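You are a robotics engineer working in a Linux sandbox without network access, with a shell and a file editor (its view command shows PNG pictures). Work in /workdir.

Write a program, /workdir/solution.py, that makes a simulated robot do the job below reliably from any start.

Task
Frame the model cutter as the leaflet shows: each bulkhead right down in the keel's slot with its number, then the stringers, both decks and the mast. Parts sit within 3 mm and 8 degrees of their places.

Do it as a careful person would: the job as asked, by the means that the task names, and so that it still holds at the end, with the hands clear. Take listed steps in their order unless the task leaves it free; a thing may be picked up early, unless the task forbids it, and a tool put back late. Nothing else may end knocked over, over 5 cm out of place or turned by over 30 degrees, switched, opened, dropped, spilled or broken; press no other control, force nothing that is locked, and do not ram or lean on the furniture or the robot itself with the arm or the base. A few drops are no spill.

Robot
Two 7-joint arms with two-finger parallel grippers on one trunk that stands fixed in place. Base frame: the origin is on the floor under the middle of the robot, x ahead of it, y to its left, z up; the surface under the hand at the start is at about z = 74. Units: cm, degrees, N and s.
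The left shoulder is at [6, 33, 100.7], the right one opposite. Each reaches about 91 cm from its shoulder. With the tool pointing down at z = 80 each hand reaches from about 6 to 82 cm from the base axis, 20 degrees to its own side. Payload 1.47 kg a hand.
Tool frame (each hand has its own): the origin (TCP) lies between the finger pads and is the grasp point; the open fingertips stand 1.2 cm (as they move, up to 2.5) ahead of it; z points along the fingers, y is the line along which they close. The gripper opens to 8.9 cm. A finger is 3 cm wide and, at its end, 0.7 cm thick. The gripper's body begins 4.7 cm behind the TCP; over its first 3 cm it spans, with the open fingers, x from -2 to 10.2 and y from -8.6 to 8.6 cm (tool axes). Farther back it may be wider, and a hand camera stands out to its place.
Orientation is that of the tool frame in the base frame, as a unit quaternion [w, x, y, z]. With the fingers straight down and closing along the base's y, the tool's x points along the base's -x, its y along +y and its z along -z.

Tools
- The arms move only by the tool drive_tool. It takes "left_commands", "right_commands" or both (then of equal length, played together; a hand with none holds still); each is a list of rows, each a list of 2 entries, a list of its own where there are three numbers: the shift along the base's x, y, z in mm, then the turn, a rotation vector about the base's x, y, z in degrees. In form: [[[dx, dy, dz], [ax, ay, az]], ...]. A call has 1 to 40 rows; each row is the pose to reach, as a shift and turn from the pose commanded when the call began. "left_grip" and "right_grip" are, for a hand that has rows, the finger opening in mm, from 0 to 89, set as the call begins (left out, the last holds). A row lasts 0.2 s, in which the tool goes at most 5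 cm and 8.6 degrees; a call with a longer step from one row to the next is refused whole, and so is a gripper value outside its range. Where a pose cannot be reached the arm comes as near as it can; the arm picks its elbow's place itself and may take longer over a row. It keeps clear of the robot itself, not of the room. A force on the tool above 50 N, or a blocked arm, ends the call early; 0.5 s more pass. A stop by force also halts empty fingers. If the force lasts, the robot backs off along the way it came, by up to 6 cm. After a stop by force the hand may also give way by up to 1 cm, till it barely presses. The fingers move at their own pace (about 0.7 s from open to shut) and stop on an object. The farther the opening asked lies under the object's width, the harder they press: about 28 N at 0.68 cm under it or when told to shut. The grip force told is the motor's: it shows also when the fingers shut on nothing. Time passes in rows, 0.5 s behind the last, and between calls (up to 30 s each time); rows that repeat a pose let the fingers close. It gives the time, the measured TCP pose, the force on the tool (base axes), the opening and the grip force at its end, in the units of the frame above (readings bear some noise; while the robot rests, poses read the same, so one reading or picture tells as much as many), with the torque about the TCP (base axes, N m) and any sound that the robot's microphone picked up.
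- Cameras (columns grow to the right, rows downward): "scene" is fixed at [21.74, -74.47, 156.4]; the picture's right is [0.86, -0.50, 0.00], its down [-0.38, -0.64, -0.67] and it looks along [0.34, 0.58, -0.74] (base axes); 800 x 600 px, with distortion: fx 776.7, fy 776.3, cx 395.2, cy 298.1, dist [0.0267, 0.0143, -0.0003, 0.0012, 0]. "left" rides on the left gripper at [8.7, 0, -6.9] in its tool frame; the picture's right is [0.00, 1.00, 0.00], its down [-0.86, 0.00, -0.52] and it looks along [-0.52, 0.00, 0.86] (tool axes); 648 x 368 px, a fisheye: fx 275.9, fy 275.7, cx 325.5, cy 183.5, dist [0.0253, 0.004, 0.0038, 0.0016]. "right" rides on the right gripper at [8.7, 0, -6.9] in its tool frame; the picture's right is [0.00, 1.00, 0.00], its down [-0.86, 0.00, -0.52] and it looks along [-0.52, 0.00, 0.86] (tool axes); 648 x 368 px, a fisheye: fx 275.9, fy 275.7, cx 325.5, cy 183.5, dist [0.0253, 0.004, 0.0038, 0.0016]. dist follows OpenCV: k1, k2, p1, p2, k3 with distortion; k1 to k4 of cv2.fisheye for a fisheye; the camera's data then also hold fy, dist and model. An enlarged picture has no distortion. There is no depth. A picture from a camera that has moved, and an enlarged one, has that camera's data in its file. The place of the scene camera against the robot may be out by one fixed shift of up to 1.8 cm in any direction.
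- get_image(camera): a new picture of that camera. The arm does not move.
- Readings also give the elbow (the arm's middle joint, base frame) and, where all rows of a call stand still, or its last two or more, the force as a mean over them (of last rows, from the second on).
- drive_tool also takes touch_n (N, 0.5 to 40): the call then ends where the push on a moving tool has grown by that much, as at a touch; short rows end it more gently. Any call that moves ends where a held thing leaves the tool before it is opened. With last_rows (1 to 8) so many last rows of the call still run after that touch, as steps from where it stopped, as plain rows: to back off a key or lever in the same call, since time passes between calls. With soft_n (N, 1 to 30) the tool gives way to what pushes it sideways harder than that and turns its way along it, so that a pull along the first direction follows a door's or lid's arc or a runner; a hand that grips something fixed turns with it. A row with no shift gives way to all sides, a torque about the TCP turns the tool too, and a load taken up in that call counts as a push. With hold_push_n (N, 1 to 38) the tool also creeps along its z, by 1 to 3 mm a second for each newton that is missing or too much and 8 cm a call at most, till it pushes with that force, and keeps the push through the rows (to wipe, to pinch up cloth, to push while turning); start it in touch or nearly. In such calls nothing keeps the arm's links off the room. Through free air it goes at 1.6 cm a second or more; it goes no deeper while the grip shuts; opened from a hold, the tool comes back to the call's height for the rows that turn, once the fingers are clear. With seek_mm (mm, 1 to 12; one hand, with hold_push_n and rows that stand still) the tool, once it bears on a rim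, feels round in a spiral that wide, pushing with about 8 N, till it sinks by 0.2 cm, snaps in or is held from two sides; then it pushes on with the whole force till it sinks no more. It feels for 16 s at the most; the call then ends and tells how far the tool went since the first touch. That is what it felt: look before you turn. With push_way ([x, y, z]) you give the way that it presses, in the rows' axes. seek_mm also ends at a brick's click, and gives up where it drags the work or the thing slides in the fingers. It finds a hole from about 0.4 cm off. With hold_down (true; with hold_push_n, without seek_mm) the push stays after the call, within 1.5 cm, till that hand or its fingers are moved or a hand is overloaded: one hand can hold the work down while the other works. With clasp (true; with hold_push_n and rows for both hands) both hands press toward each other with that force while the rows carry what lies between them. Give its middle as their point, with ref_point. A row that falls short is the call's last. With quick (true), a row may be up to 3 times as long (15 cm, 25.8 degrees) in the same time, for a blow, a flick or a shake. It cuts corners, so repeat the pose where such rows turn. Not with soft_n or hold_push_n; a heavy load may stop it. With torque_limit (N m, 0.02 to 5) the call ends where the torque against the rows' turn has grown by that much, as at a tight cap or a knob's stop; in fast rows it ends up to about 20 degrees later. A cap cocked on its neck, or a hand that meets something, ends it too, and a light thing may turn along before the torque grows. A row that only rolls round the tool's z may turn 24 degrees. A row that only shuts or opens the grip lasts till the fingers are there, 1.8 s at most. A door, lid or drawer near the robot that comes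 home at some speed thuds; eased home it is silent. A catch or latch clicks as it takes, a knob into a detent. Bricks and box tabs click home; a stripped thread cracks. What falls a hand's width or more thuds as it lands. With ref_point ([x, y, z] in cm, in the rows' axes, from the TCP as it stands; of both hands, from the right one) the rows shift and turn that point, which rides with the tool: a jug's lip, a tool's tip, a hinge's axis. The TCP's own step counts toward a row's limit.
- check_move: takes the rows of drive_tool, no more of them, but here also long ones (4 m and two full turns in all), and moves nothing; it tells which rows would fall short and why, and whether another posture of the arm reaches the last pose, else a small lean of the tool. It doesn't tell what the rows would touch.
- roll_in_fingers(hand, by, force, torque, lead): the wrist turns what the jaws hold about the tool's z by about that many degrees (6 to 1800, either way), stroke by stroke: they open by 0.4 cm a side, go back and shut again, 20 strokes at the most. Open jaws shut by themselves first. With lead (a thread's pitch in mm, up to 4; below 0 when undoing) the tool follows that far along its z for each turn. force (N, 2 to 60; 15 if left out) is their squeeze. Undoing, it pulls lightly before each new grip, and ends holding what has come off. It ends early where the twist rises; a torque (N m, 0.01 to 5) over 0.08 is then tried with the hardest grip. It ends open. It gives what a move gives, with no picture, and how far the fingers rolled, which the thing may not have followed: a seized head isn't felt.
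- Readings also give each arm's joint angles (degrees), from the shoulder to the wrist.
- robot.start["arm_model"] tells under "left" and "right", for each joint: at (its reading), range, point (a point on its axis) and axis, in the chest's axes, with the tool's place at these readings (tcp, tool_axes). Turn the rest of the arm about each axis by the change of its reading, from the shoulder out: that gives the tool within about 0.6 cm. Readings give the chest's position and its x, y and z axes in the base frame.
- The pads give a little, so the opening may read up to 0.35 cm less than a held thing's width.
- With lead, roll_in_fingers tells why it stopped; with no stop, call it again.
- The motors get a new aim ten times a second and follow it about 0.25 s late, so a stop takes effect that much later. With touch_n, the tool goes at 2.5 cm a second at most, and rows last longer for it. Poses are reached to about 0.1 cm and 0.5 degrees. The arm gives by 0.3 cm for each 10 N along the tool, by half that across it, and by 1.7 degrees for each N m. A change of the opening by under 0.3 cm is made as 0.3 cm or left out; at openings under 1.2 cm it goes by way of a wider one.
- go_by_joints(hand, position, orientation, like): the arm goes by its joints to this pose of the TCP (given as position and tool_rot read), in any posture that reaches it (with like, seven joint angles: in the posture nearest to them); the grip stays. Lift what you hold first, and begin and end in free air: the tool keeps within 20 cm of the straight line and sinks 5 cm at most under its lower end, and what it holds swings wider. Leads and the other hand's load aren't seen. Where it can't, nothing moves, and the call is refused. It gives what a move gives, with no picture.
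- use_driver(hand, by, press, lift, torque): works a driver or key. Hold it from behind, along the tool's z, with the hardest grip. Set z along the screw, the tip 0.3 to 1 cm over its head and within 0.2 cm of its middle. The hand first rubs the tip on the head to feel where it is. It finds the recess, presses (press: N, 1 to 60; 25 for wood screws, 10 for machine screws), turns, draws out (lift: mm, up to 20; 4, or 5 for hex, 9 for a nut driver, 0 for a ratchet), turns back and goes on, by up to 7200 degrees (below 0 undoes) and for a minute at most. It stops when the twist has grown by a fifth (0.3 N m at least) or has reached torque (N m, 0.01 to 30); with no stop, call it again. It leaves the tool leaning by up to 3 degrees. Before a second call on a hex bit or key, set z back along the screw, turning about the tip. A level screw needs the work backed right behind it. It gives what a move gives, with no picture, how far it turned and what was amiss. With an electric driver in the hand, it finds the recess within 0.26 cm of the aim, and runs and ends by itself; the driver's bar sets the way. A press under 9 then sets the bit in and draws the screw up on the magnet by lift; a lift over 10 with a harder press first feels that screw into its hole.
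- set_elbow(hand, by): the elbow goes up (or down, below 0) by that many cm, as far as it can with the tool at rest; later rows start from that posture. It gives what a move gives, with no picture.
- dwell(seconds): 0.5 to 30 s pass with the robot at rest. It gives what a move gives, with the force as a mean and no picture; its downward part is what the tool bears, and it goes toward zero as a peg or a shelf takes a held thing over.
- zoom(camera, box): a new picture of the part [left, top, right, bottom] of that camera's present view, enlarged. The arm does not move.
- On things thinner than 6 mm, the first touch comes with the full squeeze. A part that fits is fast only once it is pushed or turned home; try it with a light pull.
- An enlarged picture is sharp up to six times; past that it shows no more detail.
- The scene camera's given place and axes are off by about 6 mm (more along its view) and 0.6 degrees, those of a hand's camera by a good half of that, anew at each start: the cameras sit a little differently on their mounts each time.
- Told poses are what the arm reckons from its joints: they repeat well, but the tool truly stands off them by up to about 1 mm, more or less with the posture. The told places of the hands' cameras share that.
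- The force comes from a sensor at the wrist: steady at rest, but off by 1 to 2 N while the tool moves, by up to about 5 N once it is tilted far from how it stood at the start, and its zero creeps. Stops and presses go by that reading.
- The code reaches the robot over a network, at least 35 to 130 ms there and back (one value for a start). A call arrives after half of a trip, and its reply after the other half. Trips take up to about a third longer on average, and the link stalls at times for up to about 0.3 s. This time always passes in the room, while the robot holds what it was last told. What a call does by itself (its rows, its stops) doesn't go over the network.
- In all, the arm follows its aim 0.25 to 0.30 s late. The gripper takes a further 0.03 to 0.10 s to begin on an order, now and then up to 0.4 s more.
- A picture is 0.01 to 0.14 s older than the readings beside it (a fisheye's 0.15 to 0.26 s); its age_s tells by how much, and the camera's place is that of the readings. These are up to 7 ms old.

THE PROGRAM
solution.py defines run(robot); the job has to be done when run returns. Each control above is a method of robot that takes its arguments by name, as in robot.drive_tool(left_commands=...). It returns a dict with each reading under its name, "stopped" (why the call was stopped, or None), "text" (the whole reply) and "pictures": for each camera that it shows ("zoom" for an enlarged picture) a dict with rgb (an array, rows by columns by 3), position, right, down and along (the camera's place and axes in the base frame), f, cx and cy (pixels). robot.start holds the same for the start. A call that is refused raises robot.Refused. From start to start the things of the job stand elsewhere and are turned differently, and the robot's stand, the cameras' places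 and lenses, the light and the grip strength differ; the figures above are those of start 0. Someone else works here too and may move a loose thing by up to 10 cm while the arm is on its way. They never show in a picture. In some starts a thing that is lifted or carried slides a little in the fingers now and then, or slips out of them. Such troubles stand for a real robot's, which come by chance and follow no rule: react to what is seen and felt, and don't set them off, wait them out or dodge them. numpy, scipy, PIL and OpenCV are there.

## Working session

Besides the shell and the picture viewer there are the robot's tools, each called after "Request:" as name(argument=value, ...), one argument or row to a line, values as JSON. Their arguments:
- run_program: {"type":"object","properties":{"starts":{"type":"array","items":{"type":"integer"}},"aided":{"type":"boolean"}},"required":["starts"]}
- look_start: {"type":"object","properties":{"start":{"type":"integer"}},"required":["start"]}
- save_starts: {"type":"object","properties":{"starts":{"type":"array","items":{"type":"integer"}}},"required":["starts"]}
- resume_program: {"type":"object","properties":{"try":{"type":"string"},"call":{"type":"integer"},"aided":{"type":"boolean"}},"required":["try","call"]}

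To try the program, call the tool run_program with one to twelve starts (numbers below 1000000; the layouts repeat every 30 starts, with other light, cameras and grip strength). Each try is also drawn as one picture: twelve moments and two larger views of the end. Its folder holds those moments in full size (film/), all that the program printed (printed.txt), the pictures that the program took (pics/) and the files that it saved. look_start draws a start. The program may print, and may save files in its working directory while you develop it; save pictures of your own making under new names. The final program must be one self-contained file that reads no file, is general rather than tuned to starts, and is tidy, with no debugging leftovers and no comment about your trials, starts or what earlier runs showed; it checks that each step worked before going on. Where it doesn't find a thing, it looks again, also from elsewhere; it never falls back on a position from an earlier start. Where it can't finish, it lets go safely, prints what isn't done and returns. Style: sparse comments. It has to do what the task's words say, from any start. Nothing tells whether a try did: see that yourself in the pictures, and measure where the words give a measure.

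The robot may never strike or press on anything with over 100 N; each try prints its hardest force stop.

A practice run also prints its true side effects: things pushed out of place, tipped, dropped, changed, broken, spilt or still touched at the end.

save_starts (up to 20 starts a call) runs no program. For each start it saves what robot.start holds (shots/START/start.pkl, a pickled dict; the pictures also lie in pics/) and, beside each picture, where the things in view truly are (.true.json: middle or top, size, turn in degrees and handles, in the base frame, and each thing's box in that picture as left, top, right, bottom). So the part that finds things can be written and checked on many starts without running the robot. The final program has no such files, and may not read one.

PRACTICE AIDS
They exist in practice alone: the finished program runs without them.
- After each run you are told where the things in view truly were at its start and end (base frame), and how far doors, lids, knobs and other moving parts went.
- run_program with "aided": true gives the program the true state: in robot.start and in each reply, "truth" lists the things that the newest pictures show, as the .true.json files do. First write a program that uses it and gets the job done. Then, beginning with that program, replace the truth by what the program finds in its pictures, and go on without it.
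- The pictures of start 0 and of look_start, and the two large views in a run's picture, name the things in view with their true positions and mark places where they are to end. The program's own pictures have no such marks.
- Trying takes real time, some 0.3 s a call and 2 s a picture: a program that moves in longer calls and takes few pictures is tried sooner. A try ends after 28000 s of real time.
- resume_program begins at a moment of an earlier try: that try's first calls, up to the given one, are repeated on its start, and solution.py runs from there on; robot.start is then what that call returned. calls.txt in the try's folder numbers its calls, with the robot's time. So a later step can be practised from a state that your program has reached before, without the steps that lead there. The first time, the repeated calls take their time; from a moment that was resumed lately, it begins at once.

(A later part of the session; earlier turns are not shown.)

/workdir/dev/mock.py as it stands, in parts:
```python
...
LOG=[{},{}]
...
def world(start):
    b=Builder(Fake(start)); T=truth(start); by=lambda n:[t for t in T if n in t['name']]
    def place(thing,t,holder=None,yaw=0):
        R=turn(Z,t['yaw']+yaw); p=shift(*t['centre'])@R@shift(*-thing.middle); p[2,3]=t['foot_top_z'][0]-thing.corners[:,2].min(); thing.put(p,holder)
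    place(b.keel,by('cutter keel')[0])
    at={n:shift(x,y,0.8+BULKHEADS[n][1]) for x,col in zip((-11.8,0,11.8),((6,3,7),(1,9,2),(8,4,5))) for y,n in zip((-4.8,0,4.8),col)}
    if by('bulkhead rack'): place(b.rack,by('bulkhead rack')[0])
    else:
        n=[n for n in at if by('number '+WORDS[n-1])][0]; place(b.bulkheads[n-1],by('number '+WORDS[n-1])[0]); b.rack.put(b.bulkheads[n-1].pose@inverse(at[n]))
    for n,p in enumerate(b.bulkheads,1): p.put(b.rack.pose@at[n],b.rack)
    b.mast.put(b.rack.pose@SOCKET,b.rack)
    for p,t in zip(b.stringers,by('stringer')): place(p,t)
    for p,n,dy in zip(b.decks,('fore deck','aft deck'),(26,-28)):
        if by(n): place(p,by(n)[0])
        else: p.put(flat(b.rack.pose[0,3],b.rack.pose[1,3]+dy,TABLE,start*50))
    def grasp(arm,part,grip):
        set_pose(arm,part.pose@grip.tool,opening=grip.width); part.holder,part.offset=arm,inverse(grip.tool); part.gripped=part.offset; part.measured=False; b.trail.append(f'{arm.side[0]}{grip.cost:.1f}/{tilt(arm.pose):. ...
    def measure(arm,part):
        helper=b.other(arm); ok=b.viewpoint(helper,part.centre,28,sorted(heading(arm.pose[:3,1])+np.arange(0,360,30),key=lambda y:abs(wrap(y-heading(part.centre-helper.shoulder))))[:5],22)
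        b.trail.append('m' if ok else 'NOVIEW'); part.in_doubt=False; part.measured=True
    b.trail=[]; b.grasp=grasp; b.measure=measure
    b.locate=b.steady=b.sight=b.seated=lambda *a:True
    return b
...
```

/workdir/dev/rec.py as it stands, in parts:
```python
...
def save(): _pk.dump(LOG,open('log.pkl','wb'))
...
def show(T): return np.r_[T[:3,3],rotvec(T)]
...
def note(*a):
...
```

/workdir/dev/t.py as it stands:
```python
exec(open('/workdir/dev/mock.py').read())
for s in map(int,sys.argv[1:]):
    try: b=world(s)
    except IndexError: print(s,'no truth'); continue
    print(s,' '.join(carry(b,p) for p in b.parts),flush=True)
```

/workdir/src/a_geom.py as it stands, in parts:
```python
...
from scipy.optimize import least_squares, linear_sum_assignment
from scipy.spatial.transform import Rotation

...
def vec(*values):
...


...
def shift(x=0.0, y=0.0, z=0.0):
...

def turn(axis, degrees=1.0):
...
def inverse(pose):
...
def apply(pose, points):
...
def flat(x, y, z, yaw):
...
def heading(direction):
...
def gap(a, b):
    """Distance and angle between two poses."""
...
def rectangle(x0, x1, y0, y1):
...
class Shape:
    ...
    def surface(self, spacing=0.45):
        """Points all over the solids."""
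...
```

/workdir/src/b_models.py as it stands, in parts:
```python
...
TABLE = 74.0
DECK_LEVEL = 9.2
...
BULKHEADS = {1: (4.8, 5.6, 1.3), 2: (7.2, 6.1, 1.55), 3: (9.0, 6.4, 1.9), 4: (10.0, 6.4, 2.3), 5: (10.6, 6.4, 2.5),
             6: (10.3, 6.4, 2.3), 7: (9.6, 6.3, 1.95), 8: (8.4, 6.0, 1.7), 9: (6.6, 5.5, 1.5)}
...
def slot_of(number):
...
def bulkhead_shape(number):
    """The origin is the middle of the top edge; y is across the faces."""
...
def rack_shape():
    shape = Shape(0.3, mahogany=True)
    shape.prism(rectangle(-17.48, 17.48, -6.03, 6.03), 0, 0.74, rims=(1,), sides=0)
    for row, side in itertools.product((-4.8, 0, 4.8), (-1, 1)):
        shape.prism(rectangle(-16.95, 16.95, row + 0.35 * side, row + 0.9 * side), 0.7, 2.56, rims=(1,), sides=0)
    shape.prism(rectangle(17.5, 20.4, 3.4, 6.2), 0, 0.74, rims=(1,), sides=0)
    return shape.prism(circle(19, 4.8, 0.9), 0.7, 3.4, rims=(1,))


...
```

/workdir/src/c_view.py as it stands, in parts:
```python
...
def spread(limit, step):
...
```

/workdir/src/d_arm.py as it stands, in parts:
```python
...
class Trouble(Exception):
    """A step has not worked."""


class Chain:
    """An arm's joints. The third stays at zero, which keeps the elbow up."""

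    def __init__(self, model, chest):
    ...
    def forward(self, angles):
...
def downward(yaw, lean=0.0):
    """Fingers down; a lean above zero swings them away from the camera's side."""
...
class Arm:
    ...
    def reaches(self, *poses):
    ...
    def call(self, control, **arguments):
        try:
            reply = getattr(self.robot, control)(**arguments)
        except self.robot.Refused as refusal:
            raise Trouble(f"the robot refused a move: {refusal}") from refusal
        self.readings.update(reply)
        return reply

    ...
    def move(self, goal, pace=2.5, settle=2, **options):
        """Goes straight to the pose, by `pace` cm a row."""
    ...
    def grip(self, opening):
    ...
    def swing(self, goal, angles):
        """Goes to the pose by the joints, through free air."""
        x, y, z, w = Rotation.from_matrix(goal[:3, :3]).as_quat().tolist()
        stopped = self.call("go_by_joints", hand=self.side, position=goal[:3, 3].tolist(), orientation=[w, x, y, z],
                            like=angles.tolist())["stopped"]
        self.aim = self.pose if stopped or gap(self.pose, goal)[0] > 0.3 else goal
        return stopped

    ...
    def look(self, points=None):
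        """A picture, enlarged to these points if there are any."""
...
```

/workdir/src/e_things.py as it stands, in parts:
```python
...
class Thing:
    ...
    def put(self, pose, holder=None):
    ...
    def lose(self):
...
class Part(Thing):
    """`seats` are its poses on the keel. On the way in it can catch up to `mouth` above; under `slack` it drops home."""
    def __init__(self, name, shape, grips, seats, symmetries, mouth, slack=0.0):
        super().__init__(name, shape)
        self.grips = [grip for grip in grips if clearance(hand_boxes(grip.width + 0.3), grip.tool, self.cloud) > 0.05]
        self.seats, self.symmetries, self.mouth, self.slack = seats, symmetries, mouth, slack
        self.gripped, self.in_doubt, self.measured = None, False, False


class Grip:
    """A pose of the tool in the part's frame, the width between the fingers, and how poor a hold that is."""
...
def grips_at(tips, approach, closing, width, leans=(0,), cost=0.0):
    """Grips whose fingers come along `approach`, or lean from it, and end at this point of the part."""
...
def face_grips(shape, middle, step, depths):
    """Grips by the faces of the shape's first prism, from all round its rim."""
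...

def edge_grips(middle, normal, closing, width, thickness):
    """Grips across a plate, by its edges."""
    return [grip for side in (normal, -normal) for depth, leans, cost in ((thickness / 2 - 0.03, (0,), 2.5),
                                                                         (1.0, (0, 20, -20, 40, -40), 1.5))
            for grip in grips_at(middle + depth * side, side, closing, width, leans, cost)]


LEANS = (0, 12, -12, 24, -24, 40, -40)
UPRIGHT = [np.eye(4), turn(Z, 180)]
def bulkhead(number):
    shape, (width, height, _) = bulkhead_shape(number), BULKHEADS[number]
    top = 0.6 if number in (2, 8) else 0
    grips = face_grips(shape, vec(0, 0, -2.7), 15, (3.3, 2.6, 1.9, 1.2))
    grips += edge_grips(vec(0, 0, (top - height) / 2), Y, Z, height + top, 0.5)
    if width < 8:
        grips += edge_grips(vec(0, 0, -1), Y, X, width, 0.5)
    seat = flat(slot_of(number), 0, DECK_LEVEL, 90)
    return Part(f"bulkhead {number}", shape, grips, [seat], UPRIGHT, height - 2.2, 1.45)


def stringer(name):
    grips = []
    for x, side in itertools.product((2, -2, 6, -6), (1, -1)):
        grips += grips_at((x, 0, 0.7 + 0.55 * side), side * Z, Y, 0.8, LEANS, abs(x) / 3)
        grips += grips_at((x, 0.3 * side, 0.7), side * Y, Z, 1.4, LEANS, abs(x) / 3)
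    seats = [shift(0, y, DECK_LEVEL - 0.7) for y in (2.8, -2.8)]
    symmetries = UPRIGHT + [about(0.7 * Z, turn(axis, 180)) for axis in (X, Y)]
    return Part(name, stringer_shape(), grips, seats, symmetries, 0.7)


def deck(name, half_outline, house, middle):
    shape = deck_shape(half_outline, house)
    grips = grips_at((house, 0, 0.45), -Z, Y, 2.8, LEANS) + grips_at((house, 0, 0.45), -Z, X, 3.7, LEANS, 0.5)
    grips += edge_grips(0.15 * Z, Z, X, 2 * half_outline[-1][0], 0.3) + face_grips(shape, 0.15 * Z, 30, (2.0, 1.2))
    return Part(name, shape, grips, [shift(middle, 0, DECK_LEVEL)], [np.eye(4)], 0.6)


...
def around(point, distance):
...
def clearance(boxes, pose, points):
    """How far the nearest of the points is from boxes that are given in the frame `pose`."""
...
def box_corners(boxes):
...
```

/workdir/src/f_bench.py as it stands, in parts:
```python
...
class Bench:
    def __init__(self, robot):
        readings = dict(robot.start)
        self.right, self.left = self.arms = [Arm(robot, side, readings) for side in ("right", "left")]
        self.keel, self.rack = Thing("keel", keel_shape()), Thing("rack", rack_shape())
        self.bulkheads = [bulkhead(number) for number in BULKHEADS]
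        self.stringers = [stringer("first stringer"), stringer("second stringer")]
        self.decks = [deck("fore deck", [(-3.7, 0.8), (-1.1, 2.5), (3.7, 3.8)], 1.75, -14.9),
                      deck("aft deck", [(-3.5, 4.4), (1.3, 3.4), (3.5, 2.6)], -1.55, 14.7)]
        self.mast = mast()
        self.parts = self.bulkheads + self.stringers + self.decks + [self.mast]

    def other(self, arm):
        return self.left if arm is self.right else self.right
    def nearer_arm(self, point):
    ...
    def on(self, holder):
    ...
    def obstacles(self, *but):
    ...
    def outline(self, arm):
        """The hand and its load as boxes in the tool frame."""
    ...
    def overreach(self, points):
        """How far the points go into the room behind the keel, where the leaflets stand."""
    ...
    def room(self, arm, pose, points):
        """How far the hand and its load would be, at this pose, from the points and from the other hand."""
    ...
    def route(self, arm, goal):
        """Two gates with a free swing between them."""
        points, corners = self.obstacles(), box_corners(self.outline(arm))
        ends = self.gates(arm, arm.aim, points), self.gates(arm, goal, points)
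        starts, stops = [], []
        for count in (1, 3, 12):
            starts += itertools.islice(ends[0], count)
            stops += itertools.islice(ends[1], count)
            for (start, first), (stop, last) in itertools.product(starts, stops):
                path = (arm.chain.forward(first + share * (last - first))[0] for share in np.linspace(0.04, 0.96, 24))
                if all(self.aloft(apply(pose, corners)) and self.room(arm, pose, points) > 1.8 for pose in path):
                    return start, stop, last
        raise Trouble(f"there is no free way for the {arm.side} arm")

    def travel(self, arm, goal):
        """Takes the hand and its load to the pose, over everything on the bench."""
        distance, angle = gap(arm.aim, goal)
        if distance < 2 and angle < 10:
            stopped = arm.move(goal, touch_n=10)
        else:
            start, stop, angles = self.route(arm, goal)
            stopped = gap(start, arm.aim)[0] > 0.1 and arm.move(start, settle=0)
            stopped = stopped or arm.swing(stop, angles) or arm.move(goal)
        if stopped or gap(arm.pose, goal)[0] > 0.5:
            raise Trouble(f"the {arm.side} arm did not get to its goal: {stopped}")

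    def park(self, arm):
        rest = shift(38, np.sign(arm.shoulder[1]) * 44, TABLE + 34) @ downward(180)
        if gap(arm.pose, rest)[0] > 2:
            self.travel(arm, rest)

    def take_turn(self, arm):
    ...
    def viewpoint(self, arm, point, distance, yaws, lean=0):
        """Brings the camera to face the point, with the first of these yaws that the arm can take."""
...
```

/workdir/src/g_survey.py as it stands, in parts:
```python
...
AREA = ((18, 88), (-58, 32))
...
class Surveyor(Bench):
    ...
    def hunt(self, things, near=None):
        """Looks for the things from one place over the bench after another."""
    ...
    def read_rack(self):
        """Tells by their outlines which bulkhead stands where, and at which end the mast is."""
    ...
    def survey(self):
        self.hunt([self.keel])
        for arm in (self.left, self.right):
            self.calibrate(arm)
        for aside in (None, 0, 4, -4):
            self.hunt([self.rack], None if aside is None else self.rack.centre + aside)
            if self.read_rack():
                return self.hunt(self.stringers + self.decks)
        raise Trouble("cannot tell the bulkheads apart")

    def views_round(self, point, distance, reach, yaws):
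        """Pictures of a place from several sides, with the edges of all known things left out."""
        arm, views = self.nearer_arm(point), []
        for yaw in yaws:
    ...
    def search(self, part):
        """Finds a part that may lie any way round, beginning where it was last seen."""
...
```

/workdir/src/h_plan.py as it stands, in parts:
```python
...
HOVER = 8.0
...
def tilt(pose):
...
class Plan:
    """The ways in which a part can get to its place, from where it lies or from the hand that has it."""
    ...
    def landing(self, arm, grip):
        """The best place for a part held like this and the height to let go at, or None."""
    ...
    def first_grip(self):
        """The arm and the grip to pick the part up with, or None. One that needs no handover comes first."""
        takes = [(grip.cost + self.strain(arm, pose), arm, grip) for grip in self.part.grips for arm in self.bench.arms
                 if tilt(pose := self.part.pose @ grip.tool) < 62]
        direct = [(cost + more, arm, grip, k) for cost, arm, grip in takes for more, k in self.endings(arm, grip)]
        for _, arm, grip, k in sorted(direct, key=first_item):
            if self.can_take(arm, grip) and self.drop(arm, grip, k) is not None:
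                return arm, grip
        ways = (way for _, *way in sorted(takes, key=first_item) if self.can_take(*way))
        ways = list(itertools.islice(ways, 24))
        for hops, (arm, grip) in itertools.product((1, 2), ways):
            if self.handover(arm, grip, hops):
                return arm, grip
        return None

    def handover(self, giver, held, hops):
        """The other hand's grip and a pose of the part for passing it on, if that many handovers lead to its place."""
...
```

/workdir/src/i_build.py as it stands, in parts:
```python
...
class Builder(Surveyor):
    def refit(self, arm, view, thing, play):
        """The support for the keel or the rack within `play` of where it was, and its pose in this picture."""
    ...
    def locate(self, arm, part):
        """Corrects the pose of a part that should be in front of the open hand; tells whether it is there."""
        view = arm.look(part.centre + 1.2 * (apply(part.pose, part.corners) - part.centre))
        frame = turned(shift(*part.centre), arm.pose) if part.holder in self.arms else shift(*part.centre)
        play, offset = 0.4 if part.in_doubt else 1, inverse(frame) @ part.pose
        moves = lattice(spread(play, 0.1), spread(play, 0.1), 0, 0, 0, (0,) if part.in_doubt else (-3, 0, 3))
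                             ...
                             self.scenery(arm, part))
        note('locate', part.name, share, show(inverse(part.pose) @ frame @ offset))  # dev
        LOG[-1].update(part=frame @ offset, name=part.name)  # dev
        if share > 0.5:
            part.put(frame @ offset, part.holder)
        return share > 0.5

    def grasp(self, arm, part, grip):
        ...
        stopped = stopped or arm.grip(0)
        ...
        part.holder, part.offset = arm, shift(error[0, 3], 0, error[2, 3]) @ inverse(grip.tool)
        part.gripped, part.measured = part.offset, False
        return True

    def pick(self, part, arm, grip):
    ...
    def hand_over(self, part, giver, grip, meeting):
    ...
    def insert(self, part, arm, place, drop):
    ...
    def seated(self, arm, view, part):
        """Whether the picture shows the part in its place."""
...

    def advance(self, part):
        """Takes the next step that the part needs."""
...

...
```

View /workdir/dev/m.png

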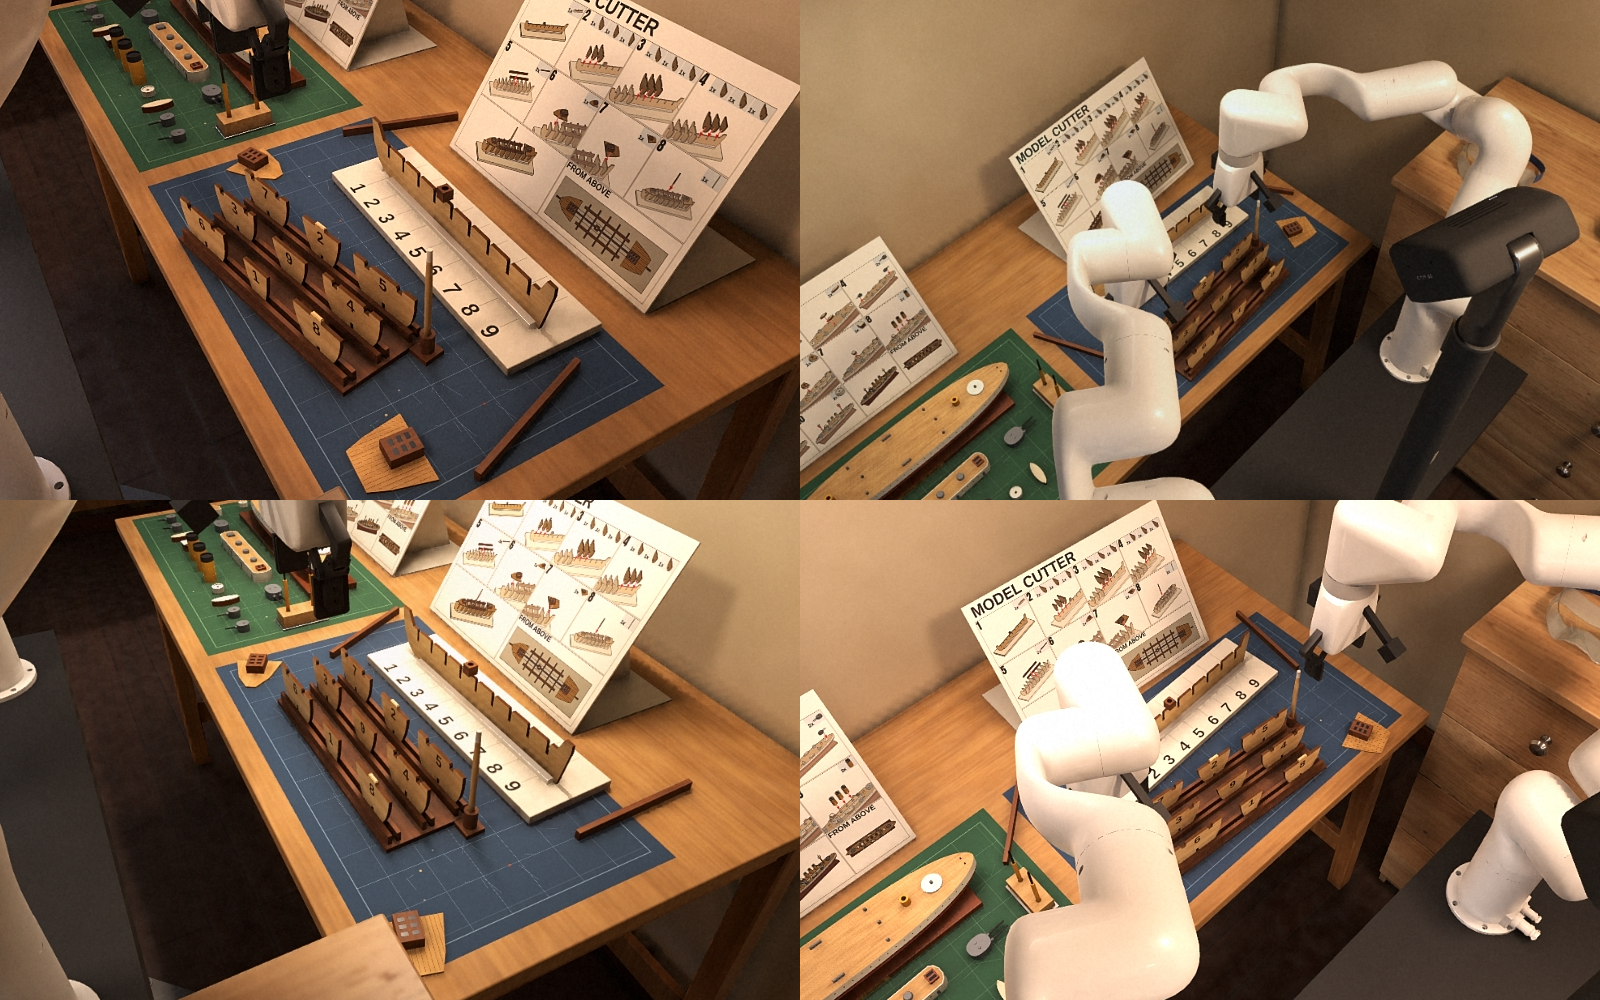

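```bash
cd /workdir; cp -r src old/src2; python - <<'EOF'
import re
def sub(f,a,b):
    s=open(f).read(); assert s.count(a)==1,(f,a,s.count(a)); open(f,'w').write(s.replace(a,b))
sub('src/b_models.py','rectangle(-17.48, 17.48, -6.03, 6.03), 0, 0.74','rectangle(-17.49, 17.49, -6.18, 6.18), 0, 0.74')
sub('src/b_models.py','rectangle(-16.95, 16.95, row + 0.35 * side, row + 0.9 * side), 0.7, 2.56','rectangle(-17, 17, row + 0.33 * side, row + 0.9 * side), 0.7, 2.26')
sub('src/d_arm.py','''    """A step has not worked."""
''','''    """A step has not worked."""


class NoWay(Trouble):
    """A move cannot be made from here."""
''')
sub('src/d_arm.py','raise Trouble(f"the robot refused','raise NoWay(f"the robot refused')
sub('src/d_arm.py','''        """Goes to the pose by the joints, through free air."""
''','''        """Goes to the pose by the joints, through free air; a wide arc is taken in two legs."""
        postures = np.linspace(self.angles, angles, 9)
        path = np.array([self.chain.forward(posture)[0][:3, 3] for posture in postures])
        bulge = np.linalg.norm(path - np.linspace(path[0], path[-1], 9), axis=1).max()
        if bulge > 16 or path[:, 2].min() < path[[0, -1], 2].min() - 3.5:
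            return self.swing(self.chain.forward(postures[4])[0], postures[4]) or self.swing(goal, angles)
''')
sub('src/f_bench.py','raise Trouble(f"there is no free way','raise NoWay(f"there is no free way')
sub('src/f_bench.py','''    def travel(self, arm, goal):
        """Takes the hand and its load to the pose, over everything on the bench."""
        distance''','''    def fly(self, arm, goal):
        distance''')
sub('src/f_bench.py','''    def park(self, arm):
        rest = shift(38, np.sign(arm.shoulder[1]) * 44, TABLE + 34) @ downward(180)
        if gap(arm.pose, rest)[0] > 2:
            self.travel(arm, rest)
''','''    def travel(self, arm, goal):
        """Takes the hand and its load to the pose, over everything on the bench."""
        try:
            self.fly(arm, goal)
        except NoWay as trouble:
            note('detour', trouble)  # dev
            self.fly(arm, shift(44, np.sign(arm.shoulder[1]) * 22, TABLE + 36) @ downward(180))
            self.fly(arm, goal)

    def park(self, arm):
        rest = shift(38, np.sign(arm.shoulder[1]) * 44, TABLE + 34) @ downward(180)
        if gap(arm.pose, rest)[0] > 2:
            self.travel(arm, rest)
''')
s=open('src/e_things.py').read()
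a=s.index('def edge_grips'); b=s.index('LEANS =')
s=s[:a]+'''def edge_grips(shape, middle):
    """Grips across the shape's first prism, wherever the fingers meet its rim squarely and opposite each other."""
    frame, _, low, high = shape.solids[0]
    points, grips = shape.surface(0.12), []
    points = points[np.abs((points - middle) @ frame[:3, 2]) < (high - low) / 2] - middle
    for angle, aside in itertools.product(range(0, 180, 15), spread(3.3, 1.1)):
        across, closing, normal = (frame @ turn(Z, angle))[:3, :3].T
        x, y = points @ across - aside, points @ closing
        pads, wider = np.abs(x) < 1.4, np.abs(x) < 1.9
        near, far = y[pads].min(initial=9), y[pads].max(initial=-9)
        if not 3 < far - near < 8 or max(near - y[wider].min(), y[wider].max() - far) > 0.25:
            continue
        skew = np.abs(x[pads & (y < near + 0.03), None] - x[pads & (y > far - 0.03)]).min() / (far - near)
        for side, (depth, leans, cost) in itertools.product((normal, -normal), (((high - low) / 2 - 0.03, (0,), 2.5),
                                                                               (1.0, (0, 20, -20, 40, -40), 1.5))):
            if skew < 0.2:
                grips += grips_at(middle + aside * across + (near + far) / 2 * closing + depth * side, side, closing,
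                                  far - near, leans, cost + 0.4 * abs(aside) + 10 * skew + (angle % 90 > 0))
    return grips


'''+s[b:]
a=s.index('    shape, (width, height, _) = bulkhead_shape'); b=s.index('def stringer(name)')
s=s[:a]+'''    shape, middle = bulkhead_shape(number), vec(0, 0, -2.7)
    grips = face_grips(shape, middle, 15, (3.3, 2.6, 1.9, 1.2)) + edge_grips(shape, middle)
    seat = flat(slot_of(number), 0, DECK_LEVEL, 90)
    return Part(f"bulkhead {number}", shape, grips, [seat], UPRIGHT, BULKHEADS[number][1] - 2.2, 1.45)


'''+s[b:]
s=s.replace("edge_grips(0.15 * Z, Z, X, 2 * half_outline[-1][0], 0.3)","edge_grips(shape, 0.15 * Z)")
open('src/e_things.py','w').write(s)
EOF
python - <<'EOF'
import time
exec(open('/workdir/dev/common.py').read())
t=time.time()
for n in (1,2,3,5,8):
    p=bulkhead(n); g=[g for g in p.grips if g.width>1]
    print(n,len(p.grips),len(g),sorted({(round(heading(x.tool[[0,2],1])%180),round(x.width,1)) for x in g}),time.time()-t)
EOF
python dev/why.py
```

```text
1 936 676 [(0, np.float64(3.3)), (0, np.float64(3.9)), (0, np.float64(4.4)), (0, np.float64(4.8)), (15, np.float64(4.1)), (15, np.float64(4.6)), (15, np.float64(4.8)), (30, np.float64(5.1)), (45, np.float64(5.8)), (60, np.float64(6.2)), (60, np.float64(6.4)), (75, np.float64(5.9)), (90, np.float64(5.5)), (90, np.float64(5.6)), (105, np.float64(5.9)), (120, np.float64(6.2)), (120, np.float64(6.4)), (135, np.float64(5.8)), (150, np.float64(5.1)), (165, np.float64(4.1)), (165, np.float64(4.6)), (165, np.float64(4.8)), (180, np.float64(3.3)), (180, np.float64(3.9)), (180, np.float64(4.4)), (180, np.float64(4.8))] 0.5147356986999512
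2 1384 868 [(0, np.float64(5.4)), (0, np.float64(6.3)), (0, np.float64(6.8)), (0, np.float64(7.2)), (15, np.float64(7.0)), (15, np.float64(7.1)), (30, np.float64(7.2)), (30, np.float64(7.3)), (30, np.float64(7.4)), (45, np.float64(7.3)), (45, np.float64(7.6)), (60, np.float64(5.9)), (60, np.float64(7.3)), (60, np.float64(7.5)), (75, np.float64(6.7)), (90, np.float64(6.5)), (105, np.float64(6.7)), (120, np.float64(5.9)), (120, np.float64(7.3)), (120, np.float64(7.5)), (135, np.float64(7.3)), (135, np.float64(7.6)), (150, np.float64(7.2)), (150, np.float64(7.3)), (150, np.float64(7.4)), (165, np.float64(7.0)), (165, np.float64(7.1)), (180, np.float64(5.4)), (180, np.float64(6.3)), (180, np.float64(6.8)), (180, np.float64(7.2))] 1.2934279441833496
3 808 240 [(0, np.float64(7.6)), (60, np.float64(7.1)), (75, np.float64(6.3)), (75, np.float64(6.7)), (90, np.float64(6.4)), (105, np.float64(6.3)), (105, np.float64(6.7)), (120, np.float64(7.1)), (180, np.float64(7.6))] 1.7187690734863281
5 874 312 [(60, np.float64(7.6)), (75, np.float64(6.2)), (75, np.float64(6.6)), (75, np.float64(6.9)), (90, np.float64(6.3)), (90, np.float64(6.4)), (105, np.float64(6.2)), (105, np.float64(6.6)), (105, np.float64(6.9)), (120, np.float64(7.6))] 2.2337958812713623
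8 930 360 [(0, np.float64(7.4)), (60, np.float64(6.2)), (60, np.float64(7.1)), (60, np.float64(7.7)), (75, np.float64(6.3)), (75, np.float64(6.6)), (90, np.float64(6.4)), (105, np.float64(6.3)), (105, np.float64(6.6)), (120, np.float64(6.2)), (120, np.float64(7.1)), (120, np.float64(7.7)), (180, np.float64(7.4))] 2.7091786861419678
[[ -0.101   0.005  -0.995  44.98 ]
 [  0.995  -0.003  -0.101 -13.57 ]
 [ -0.004  -1.     -0.005  76.53 ]]
bulkhead 2 {'tilt': 950, 'clear': 404, 'ok': 26, 'reach': 4}
[[ 1.018  3.273  6.27  39.726  1.018  1.7  ]
 [ 0.747  3.047  5.431 19.726  0.747  1.766]
 [ 0.509  3.38   5.431  0.345  0.509  2.564]
 [ 0.509  3.38   5.431  0.345  0.509  2.564]
 [ 0.49   2.38   5.431  0.345  0.49   1.784]]
[[ -1.     -0.      0.007  61.83 ]
 [ -0.007  -0.003  -1.    -12.68 ]
 [  0.     -1.      0.003  81.3  ]]
bulkhead 3 {'tilt': 688, 'clear': 108, 'hover': 2, 'ok': 10}
[[ 3.     3.38   7.598  0.181  3.     7.309]
 [ 3.     3.38   7.598  0.181  3.     7.309]
 [ 3.     3.047  7.598 20.18   3.     6.497]
 [ 3.     2.38   7.598  0.181  3.     6.529]
 [ 3.     2.38   7.598  0.181  3.     6.529]]
[[  0.746  -0.387  -0.543  49.41 ]
 [  0.618   0.095   0.781 -14.63 ]
 [ -0.25   -0.917   0.31   76.75 ]]
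bulkhead 4 {'tilt': 706, 'clear': 56, 'table': 87, 'ok': 1}
[[ 0.145  4.124  6.502 13.588  0.145  1.306]
 [ 0.086  4.866  6.012 23.463  0.086  1.46 ]
 [ 0.038  3.583  6.253 18.65   0.038  1.082]
 [ 0.008  4.457  6.502 23.463  0.008  1.056]
 [ 0.008  2.942  6.4   23.463  0.008  0.458]]
```

```bash
cd /workdir; cat > dev/sub.py <<'EOF'
def sub(f,a,b):
    f='/workdir/src/'+f if '/' not in f else f
    s=open(f).read(); assert s.count(a)==1,(f,a,s.count(a)); open(f,'w').write(s.replace(a,b))
def between(f,a,b,new):
    f='/workdir/src/'+f if '/' not in f else f
    s=open(f).read(); i=s.index(a); j=s.index(b,i) if b else len(s); open(f,'w').write(s[:i]+new+s[j:])
EOF
python - <<'EOF'
exec(open('/workdir/dev/sub.py').read())
between('e_things.py','        pads, wider =','    return grips','''        pads, wider = np.abs(x) < 1.45, np.abs(x) < 1.95
        near, far = y[pads].min(initial=9), y[pads].max(initial=-9)
        if not 3 < far - near < 8:
            continue
        slant = 2 * max(near - y[wider].min(), y[wider].max() - far)
        skew = np.abs(x[pads & (y < near + 0.03), None] - x[pads & (y > far - 0.03)]).min() / (far - near)
        if slant < 0.5 and skew < 0.2:
            centre = middle + aside * across + (near + far) / 2 * closing
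            cost = 1.5 + 0.3 * abs(aside) + 5 * slant + 10 * skew + 0.5 * (angle % 90 > 0)
            for side in (normal, -normal):
                grips += grips_at(centre + side, side, closing, far - near, (0, 20, -20, 40, -40), cost)
                grips += grips_at(centre + ((high - low) / 2 - 0.03) * side, side, closing, far - near, cost=cost + 1)
''')
sub('g_survey.py','''            if self.read_rack():
                return self.hunt(self.stringers + self.decks)
        raise Trouble("cannot tell the bulkheads apart")
''','''            if self.read_rack():
                break
        else:
            raise Trouble("cannot tell the bulkheads apart")
        self.hunt(self.stringers + self.decks)
        self.ground = cv2.convexHull(np.float32(self.obstacles()[:, :2]))
''')
sub('f_bench.py','''        self.parts = self.bulkheads + self.stringers + self.decks + [self.mast]
''','''        self.parts = self.bulkheads + self.stringers + self.decks + [self.mast]
        self.ground = None
''')
sub('h_plan.py','''            if self.handover(arm, grip, hops):
                return arm, grip
        return None
''','''            if self.handover(arm, grip, hops):
                return arm, grip
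        return ways[0] if ways else None
''')
sub('i_build.py','''        part.gripped, part.measured = part.offset, False
''','''        part.gripped, part.measured, part.attempts = part.offset, False, 0
''')
sub('e_things.py','self.gripped, self.in_doubt, self.measured = None, False, False','self.gripped, self.in_doubt, self.measured, self.attempts = None, False, False, 0')
sub('i_build.py','''        note('locate', part.name, share, show(inverse(part.pose) @ frame @ offset))  # dev
''','''        note('locate', part.name, share, show(inverse(part.pose) @ frame @ offset))  # dev
        if part.holder is self.rack: s, p = self.refit(arm, view, self.rack, 0.6); note('  rack', s, show(inverse(self.rack.pose) @ p))  # dev
''')
between('i_build.py','    def advance(self, part):',None,'''    def set_down(self, part, arm):
        """Lays a held part as flat as it will go on the barest place among the kit."""
        points, corners = self.obstacles(), box_corners(self.outline(arm))
        spots = [spot for spot in itertools.product(*[np.arange(*ends, 2.0) for ends in AREA])
                 if cv2.pointPolygonTest(self.ground, spot, True) > 2]
        bareness = cKDTree(points[:, :2]).query(spots)[0]
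        ways = []
        for k, yaw, lean in itertools.product(np.argsort(-bareness)[:40], range(0, 360, 45), LEANS):
            pose = downward(yaw, lean)
            centre, low = apply(pose @ part.offset, part.middle), apply(pose, corners)[:, 2].min()
            ways.append((centre[2] - low - bareness[k], shift(*(spots[k] - centre[:2]), TABLE - low) @ pose))
        self.take_turn(arm)
        for _, pose in sorted(ways, key=first_item):
            if (self.room(arm, pose, points) > 1 and self.overreach(apply(pose, corners)) < 0
                    and arm.reaches(pose, shift(z=HOVER) @ pose)):
                self.travel(arm, shift(z=HOVER) @ pose)
                arm.move(shift(z=-1) @ pose, touch_n=3)
                arm.grip(arm.opening + 2)
                part.lose()
                return arm.move(shift(z=HOVER) @ arm.aim)
        raise Trouble(f"there is no room to set the {part.name} down")

    def advance(self, part):
        """Takes the next step that the part needs."""
        if part.offset is None:
            self.search(part)
            part.in_doubt = True
            for place in Plan(self, part).places:
                distance, angle = gap(self.keel.pose @ place, part.pose)
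                if distance < 0.25 and angle < (25 if part is self.mast else 4):
                    part.put(self.keel.pose @ place, self.keel)
            return None
        plan, arm = Plan(self, part), part.holder
        if arm not in self.arms:
            way = plan.first_grip()
            if way is None:
                raise Trouble(f"no hand can take the {part.name}")
            note('PICK', part.name, way[0].side, way[1].cost, way[1].width, show(way[1].tool), tilt(part.pose @ way[1].tool))  # dev
            return self.pick(part, *way)
        held = Grip(inverse(part.offset), arm.opening)
        part.attempts += 1
        if part.attempts <= 6:
            if way := plan.landing(arm, held):
                return self.insert(part, arm, *way)
            if way := plan.handover(arm, held, 1) or plan.handover(arm, held, 2):
                note('PASS', part.name, way[0].cost, way[0].width, show(way[0].tool), show(way[1]))  # dev
                return self.hand_over(part, arm, *way)
        note('SET DOWN', part.name, part.attempts)  # dev
        return self.set_down(part, arm)

    def regroup(self):
        """After a mishap: notes a part that is gone and gets the hands into free air."""
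        for arm in self.arms:
            for part in self.on(arm):
                if not arm.holding:
                    part.lose()
            if clearance(self.outline(arm), arm.pose, self.obstacles()) < 1.5 or arm.pose[2, 3] < TABLE + 7:
                arm.move(shift(z=HOVER - 2) @ arm.aim, pace=0.7, touch_n=10)

    def fit_part(self, part):
        mishaps = []
        for _ in range(30):
            if part.holder is self.keel or any(mishaps.count(mishap) > 2 for mishap in mishaps):
                break
            try:
                self.advance(part)
            except Trouble as trouble:
                print(trouble)
                note('TROUBLE', trouble)  # dev
                mishaps.append(str(trouble))
                self.regroup()
        if part.holder in self.arms:
            self.set_down(part, part.holder)

    def review(self, parts):
        """Looks along the keel from both sides. A part that does not show in its place has to be found anew."""
        unseen = [part for part in parts if part.holder is self.keel]
        along = heading(self.keel.pose[:3, 0])
        for yaw, x in itertools.product((along + 60, along + 240), (-13, 0, 13)):
            near = [part for part in unseen if abs(part.offset[0, 3] - x) < 6.5]
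            point = apply(self.keel.pose, (x, 0, 8))
            arm = self.nearer_arm(point)
            if near and self.viewpoint(arm, point, 27, (yaw, yaw + 60, yaw - 30, yaw + 90)):
                view = arm.look(around(point, 10))
                unseen = [part for part in unseen if part not in near or not self.seated(arm, view, part)]
        for part in unseen:
            print(f"the {part.name} does not show in its place")
            part.lose()

    def build(self):
        self.survey()
        on_top = []
        for stage in (self.bulkheads, self.stringers, self.decks, [self.mast]):
            due = stage if stage is self.bulkheads else on_top + stage
            for _ in range(4):
                for part in due:
                    self.fit_part(part)
                self.review(due)
                if all(part.holder is self.keel for part in due):
                    break
            else:
                raise Trouble("a part cannot be fitted")
            on_top = [part for part in due if part not in self.bulkheads]

    def stand_clear(self, arm):
        """Lets go of what the hand still holds, gently, and takes the hand away."""
        for part in self.on(arm):
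            arm.move(shift(z=TABLE - arm.pose[2, 3]) @ arm.aim, touch_n=3)
            arm.grip(arm.opening + 2)
            part.lose()
        self.regroup()
        self.park(arm)


def run(robot):
    builder = Builder(robot)
    WORLD.append(builder)  # dev
    for step in [builder.build] + [functools.partial(builder.stand_clear, arm) for arm in builder.arms]:
        try:
            step()
        except Trouble as trouble:
            print(f"giving up: {trouble}")
    missing = [part.name for part in builder.parts if part.holder is not builder.keel]
    print("not done: " + ", ".join(missing) if missing else "the cutter is framed")
''')
sub('a_geom.py','from scipy.spatial.transform','from scipy.spatial import cKDTree\nfrom scipy.spatial.transform')
EOF
cat > dev/full.py <<'EOF'
_run=run
def run(robot):
    t0=_time.process_time()
    try: _run(robot)
    except Exception: print(_tb.format_exc()[-700:])
    finally: save(); print(len(LOG),'pics',round(_time.process_time()-t0),'s cpu')
EOF
sed -i 's/    b.trail=\[\]; b.grasp=grasp/    b.ground=cv2.convexHull(np.float32(b.obstacles()[:,:2])); b.trail=[]; b.grasp=grasp/' dev/mock.py
(python dev/t.py $(seq 0 14) > /tmp/a.txt & python dev/t.py $(seq 15 29) > /tmp/b.txt; wait); cat /tmp/a.txt /tmp/b.txt | cut -c1-200; df -h /workdir | tail -1; du -sh runs
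```

```text
0 r0.0/0 r0.0/0 r0.0/0 r1.5/0 r1.5/0 r0.0/0 r0.0/0 r0.0/0 r0.0/0 r0.7/0 r2.0/0 r0.0/0 r0.0/0 r0.0/0
1 r0.0/0 r0.0/0 r0.0/0 r1.5/0 r1.5/0 r0.0/0 r0.0/0 r0.0/0 r0.0/0 l2.0/0 r0.7/0 r0.0/0 r0.5/0 r0.0/0
2 r0.0/0 r0.0/0 r0.0/0 r1.5/0 r1.5/0 r0.0/0 r0.0/0 r0.0/15 r0.0/0 l0.7/0 r0.7/0 r0.0/0 r0.0/0 r0.0/0
3 r0.0/0 r0.0/0 r0.0/0 r1.5/0 r1.5/0 r0.0/0 r0.0/0 r0.0/0 r0.0/0 r2.4/12 r0.7/0 r0.0/0 r0.0/0 r0.0/0
4 r0.0/0 r0.0/0 r0.0/0 r1.5/0 r1.5/0 r0.0/0 r0.0/0 r0.0/0 r0.0/0 l0.7/0 r0.7/0 r0.0/0 r0.0/0 r0.0/0
5 r0.0/0 r0.0/0 r0.0/0 r1.5/0 r1.5/0 r0.0/0 r0.0/0 r0.0/0 r0.0/0 l0.7/0 r2.0/0 r0.0/0 r0.0/0 r0.0/0
6 r0.0/0 r0.0/0 r0.0/0 r1.5/0 r1.5/0 r0.0/0 r0.0/0 r0.0/0 r0.0/0 r0.7/0 r0.7/0 r0.0/0 r0.0/0 r0.0/0
7 r0.0/0 r0.0/0 r0.0/0 r1.5/0 r1.6/0 r0.0/0 r0.0/0 r0.0/0 r0.0/0 r0.7/0 r0.7/0 r0.0/0 r0.5/0 r0.0/0
8 r0.0/0 r0.0/0 r0.0/0 r1.5/0 r1.5/0 r0.0/0 r0.0/0 r0.0/15 r0.0/0 r0.7/0 r0.7/0 r0.0/0 r0.0/0 r0.0/0
9 r0.0/0 r0.0/0 r0.0/0 r1.5/0 r1.5/0 r0.0/0 r0.0/0 r0.0/0 r0.0/0 l0.7/0 r0.7/0 r0.0/0 r0.0/0 r0.0/0
10 r0.0/0 r0.0/0 r0.0/0 r1.5/0 r1.5/0 r0.0/0 r0.0/0 r0.0/0 r0.0/0 l0.7/0 r0.7/0 l0.0/0 r0.0/0 r0.0/0
11 r0.0/0 r0.0/0 r0.0/0 r1.5/0 r1.5/0 r0.0/0 r0.0/0 r0.0/0 r0.0/0 r0.7/0 r2.0/0 r0.0/0 r0.0/0 r0.0/0
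12 r0.0/0 r0.0/0 r0.0/0 r1.5/0 r1.5/0 r0.0/0 r0.0/0 r0.0/0 r0.0/0 r2.0/0 r0.7/0 l0.0/0 r0.0/0 r0.0/0
13 r0.0/0 r0.0/0 r0.0/0 r1.5/0 r1.5/0 r0.0/0 r0.0/0 r0.0/0 r0.0/0 l0.7/0 r0.7/0 r0.0/0 r0.0/0 r0.0/0
14 l0.0/0 l0.0/0 r0.0/0 r1.5/0 r1.5/0 r0.0/0 r0.0/0 r0.0/0 r0.0/0 l1.1/12 r2.0/0 l0.0/0 r0.0/0 r0.4/12
15 r0.0/0 r0.0/0 r0.0/0 r1.5/0 r1.5/0 r0.0/0 r0.0/0 r0.0/0 r0.0/0 l0.7/0 r0.7/0 r0.0/0 r0.0/0 r0.0/0
16 r0.0/0 r0.0/0 r0.0/0 r1.5/0 r1.5/0 r0.0/0 r0.0/0 r1.0/15 r0.0/0 r0.7/0 r0.7/0 l0.0/0 r0.8/24 r0.0/0
17 r0.0/0 r0.0/0 r0.0/0 r1.5/0 r1.5/0 r0.0/0 r0.0/0 r0.0/0 r0.0/0 l2.0/0 r0.7/0 l0.0/0 r0.0/0 r0.0/0
18 l0.0/0 r0.0/15 r0.0/0 r1.5/0 r1.5/0 r0.0/0 r0.0/0 r0.0/0 r0.0/0 r2.0/0 r0.7/0 l0.4/12 r0.0/0 r0.4/12
19 r0.0/0 r0.0/0 r0.0/0 r1.5/0 r1.5/0 r0.0/0 r0.0/0 r0.0/0 r0.0/0 r0.7/0 r0.7/0 r0.0/0 r0.0/0 r0.0/0
20 r0.0/0 r0.0/0 r0.0/0 r1.5/0 r1.5/0 r0.0/0 r0.0/0 r0.0/0 r0.0/0 l2.0/0 r0.7/0 r0.0/0 r0.5/0 r0.0/0
21 r0.0/0 r0.0/0 r0.0/0 r1.5/0 r1.5/0 r0.0/0 r0.0/0 r1.0/15 r0.0/0 r0.7/0 r0.7/0 r0.0/0 r0.4/12 r0.0/0
22 r0.0/0 r0.0/0 r0.0/0 r1.5/0 r1.5/0 r0.0/0 r0.0/0 r0.0/0 r0.0/0 l0.7/0,r0.7/90,m 7s r0.7/0 r0.0/0 r0.0/0 r0.0/0
23 r0.0/0 r0.0/0 r0.0/0 r1.5/0 r1.5/0 r0.0/0 r0.0/0 r0.0/15 r0.0/0 r0.7/0 r0.7/0 r0.0/0 r0.0/0 r0.0/0
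24 l0.0/0 r0.0/0 r0.0/0 r1.5/0 r1.5/0 r0.0/0 r0.0/0 r0.0/0 r0.0/0 l1.1/12 r0.7/0 r0.0/0 r0.0/0 r0.0/0
25 r0.0/0 r0.0/0 r0.0/0 r1.5/0 r1.5/0 r0.0/0 r0.0/0 r0.0/0 r0.0/0 l0.7/0 r0.7/0 r0.0/0 r0.0/0 r0.0/0
26 r0.0/0 r0.0/0 r0.0/0 r1.5/0 r1.5/0 r0.0/0 r0.0/0 r0.0/0 r0.0/0 r0.7/0 r0.7/0 r0.0/0 r0.4/12 r0.0/0
27 r0.0/0 r0.0/0 r0.0/0 r1.5/0 r1.5/0 r0.0/0 r0.0/0 r0.0/0 r0.0/0 l0.7/0 r0.7/0 r0.0/0 r0.0/0 r0.0/0
28 r0.0/0 r0.0/0 r0.0/0 r1.5/0 r1.5/0 r0.0/0 r0.0/0 r0.0/0 r0.0/0 l0.7/0 r0.7/0 r0.0/0 r0.0/0 r0.0/0
29 r0.0/0 r0.0/0 r0.0/0 r1.5/0 r1.5/0 r0.0/0 r0.0/0 r0.0/0 r0.0/0 r0.7/0 r0.7/0 r0.0/0 r0.0/0 r0.0/0
/dev/vda        252G  3.7G   78G   5% /
2.1G	runs
```

```bash
cd /workdir; cat src/*.py dev/rec.py dev/full.py > solution.py; python -c "import ast;ast.parse(open('solution.py').read())"
```

```text
(no output)
```

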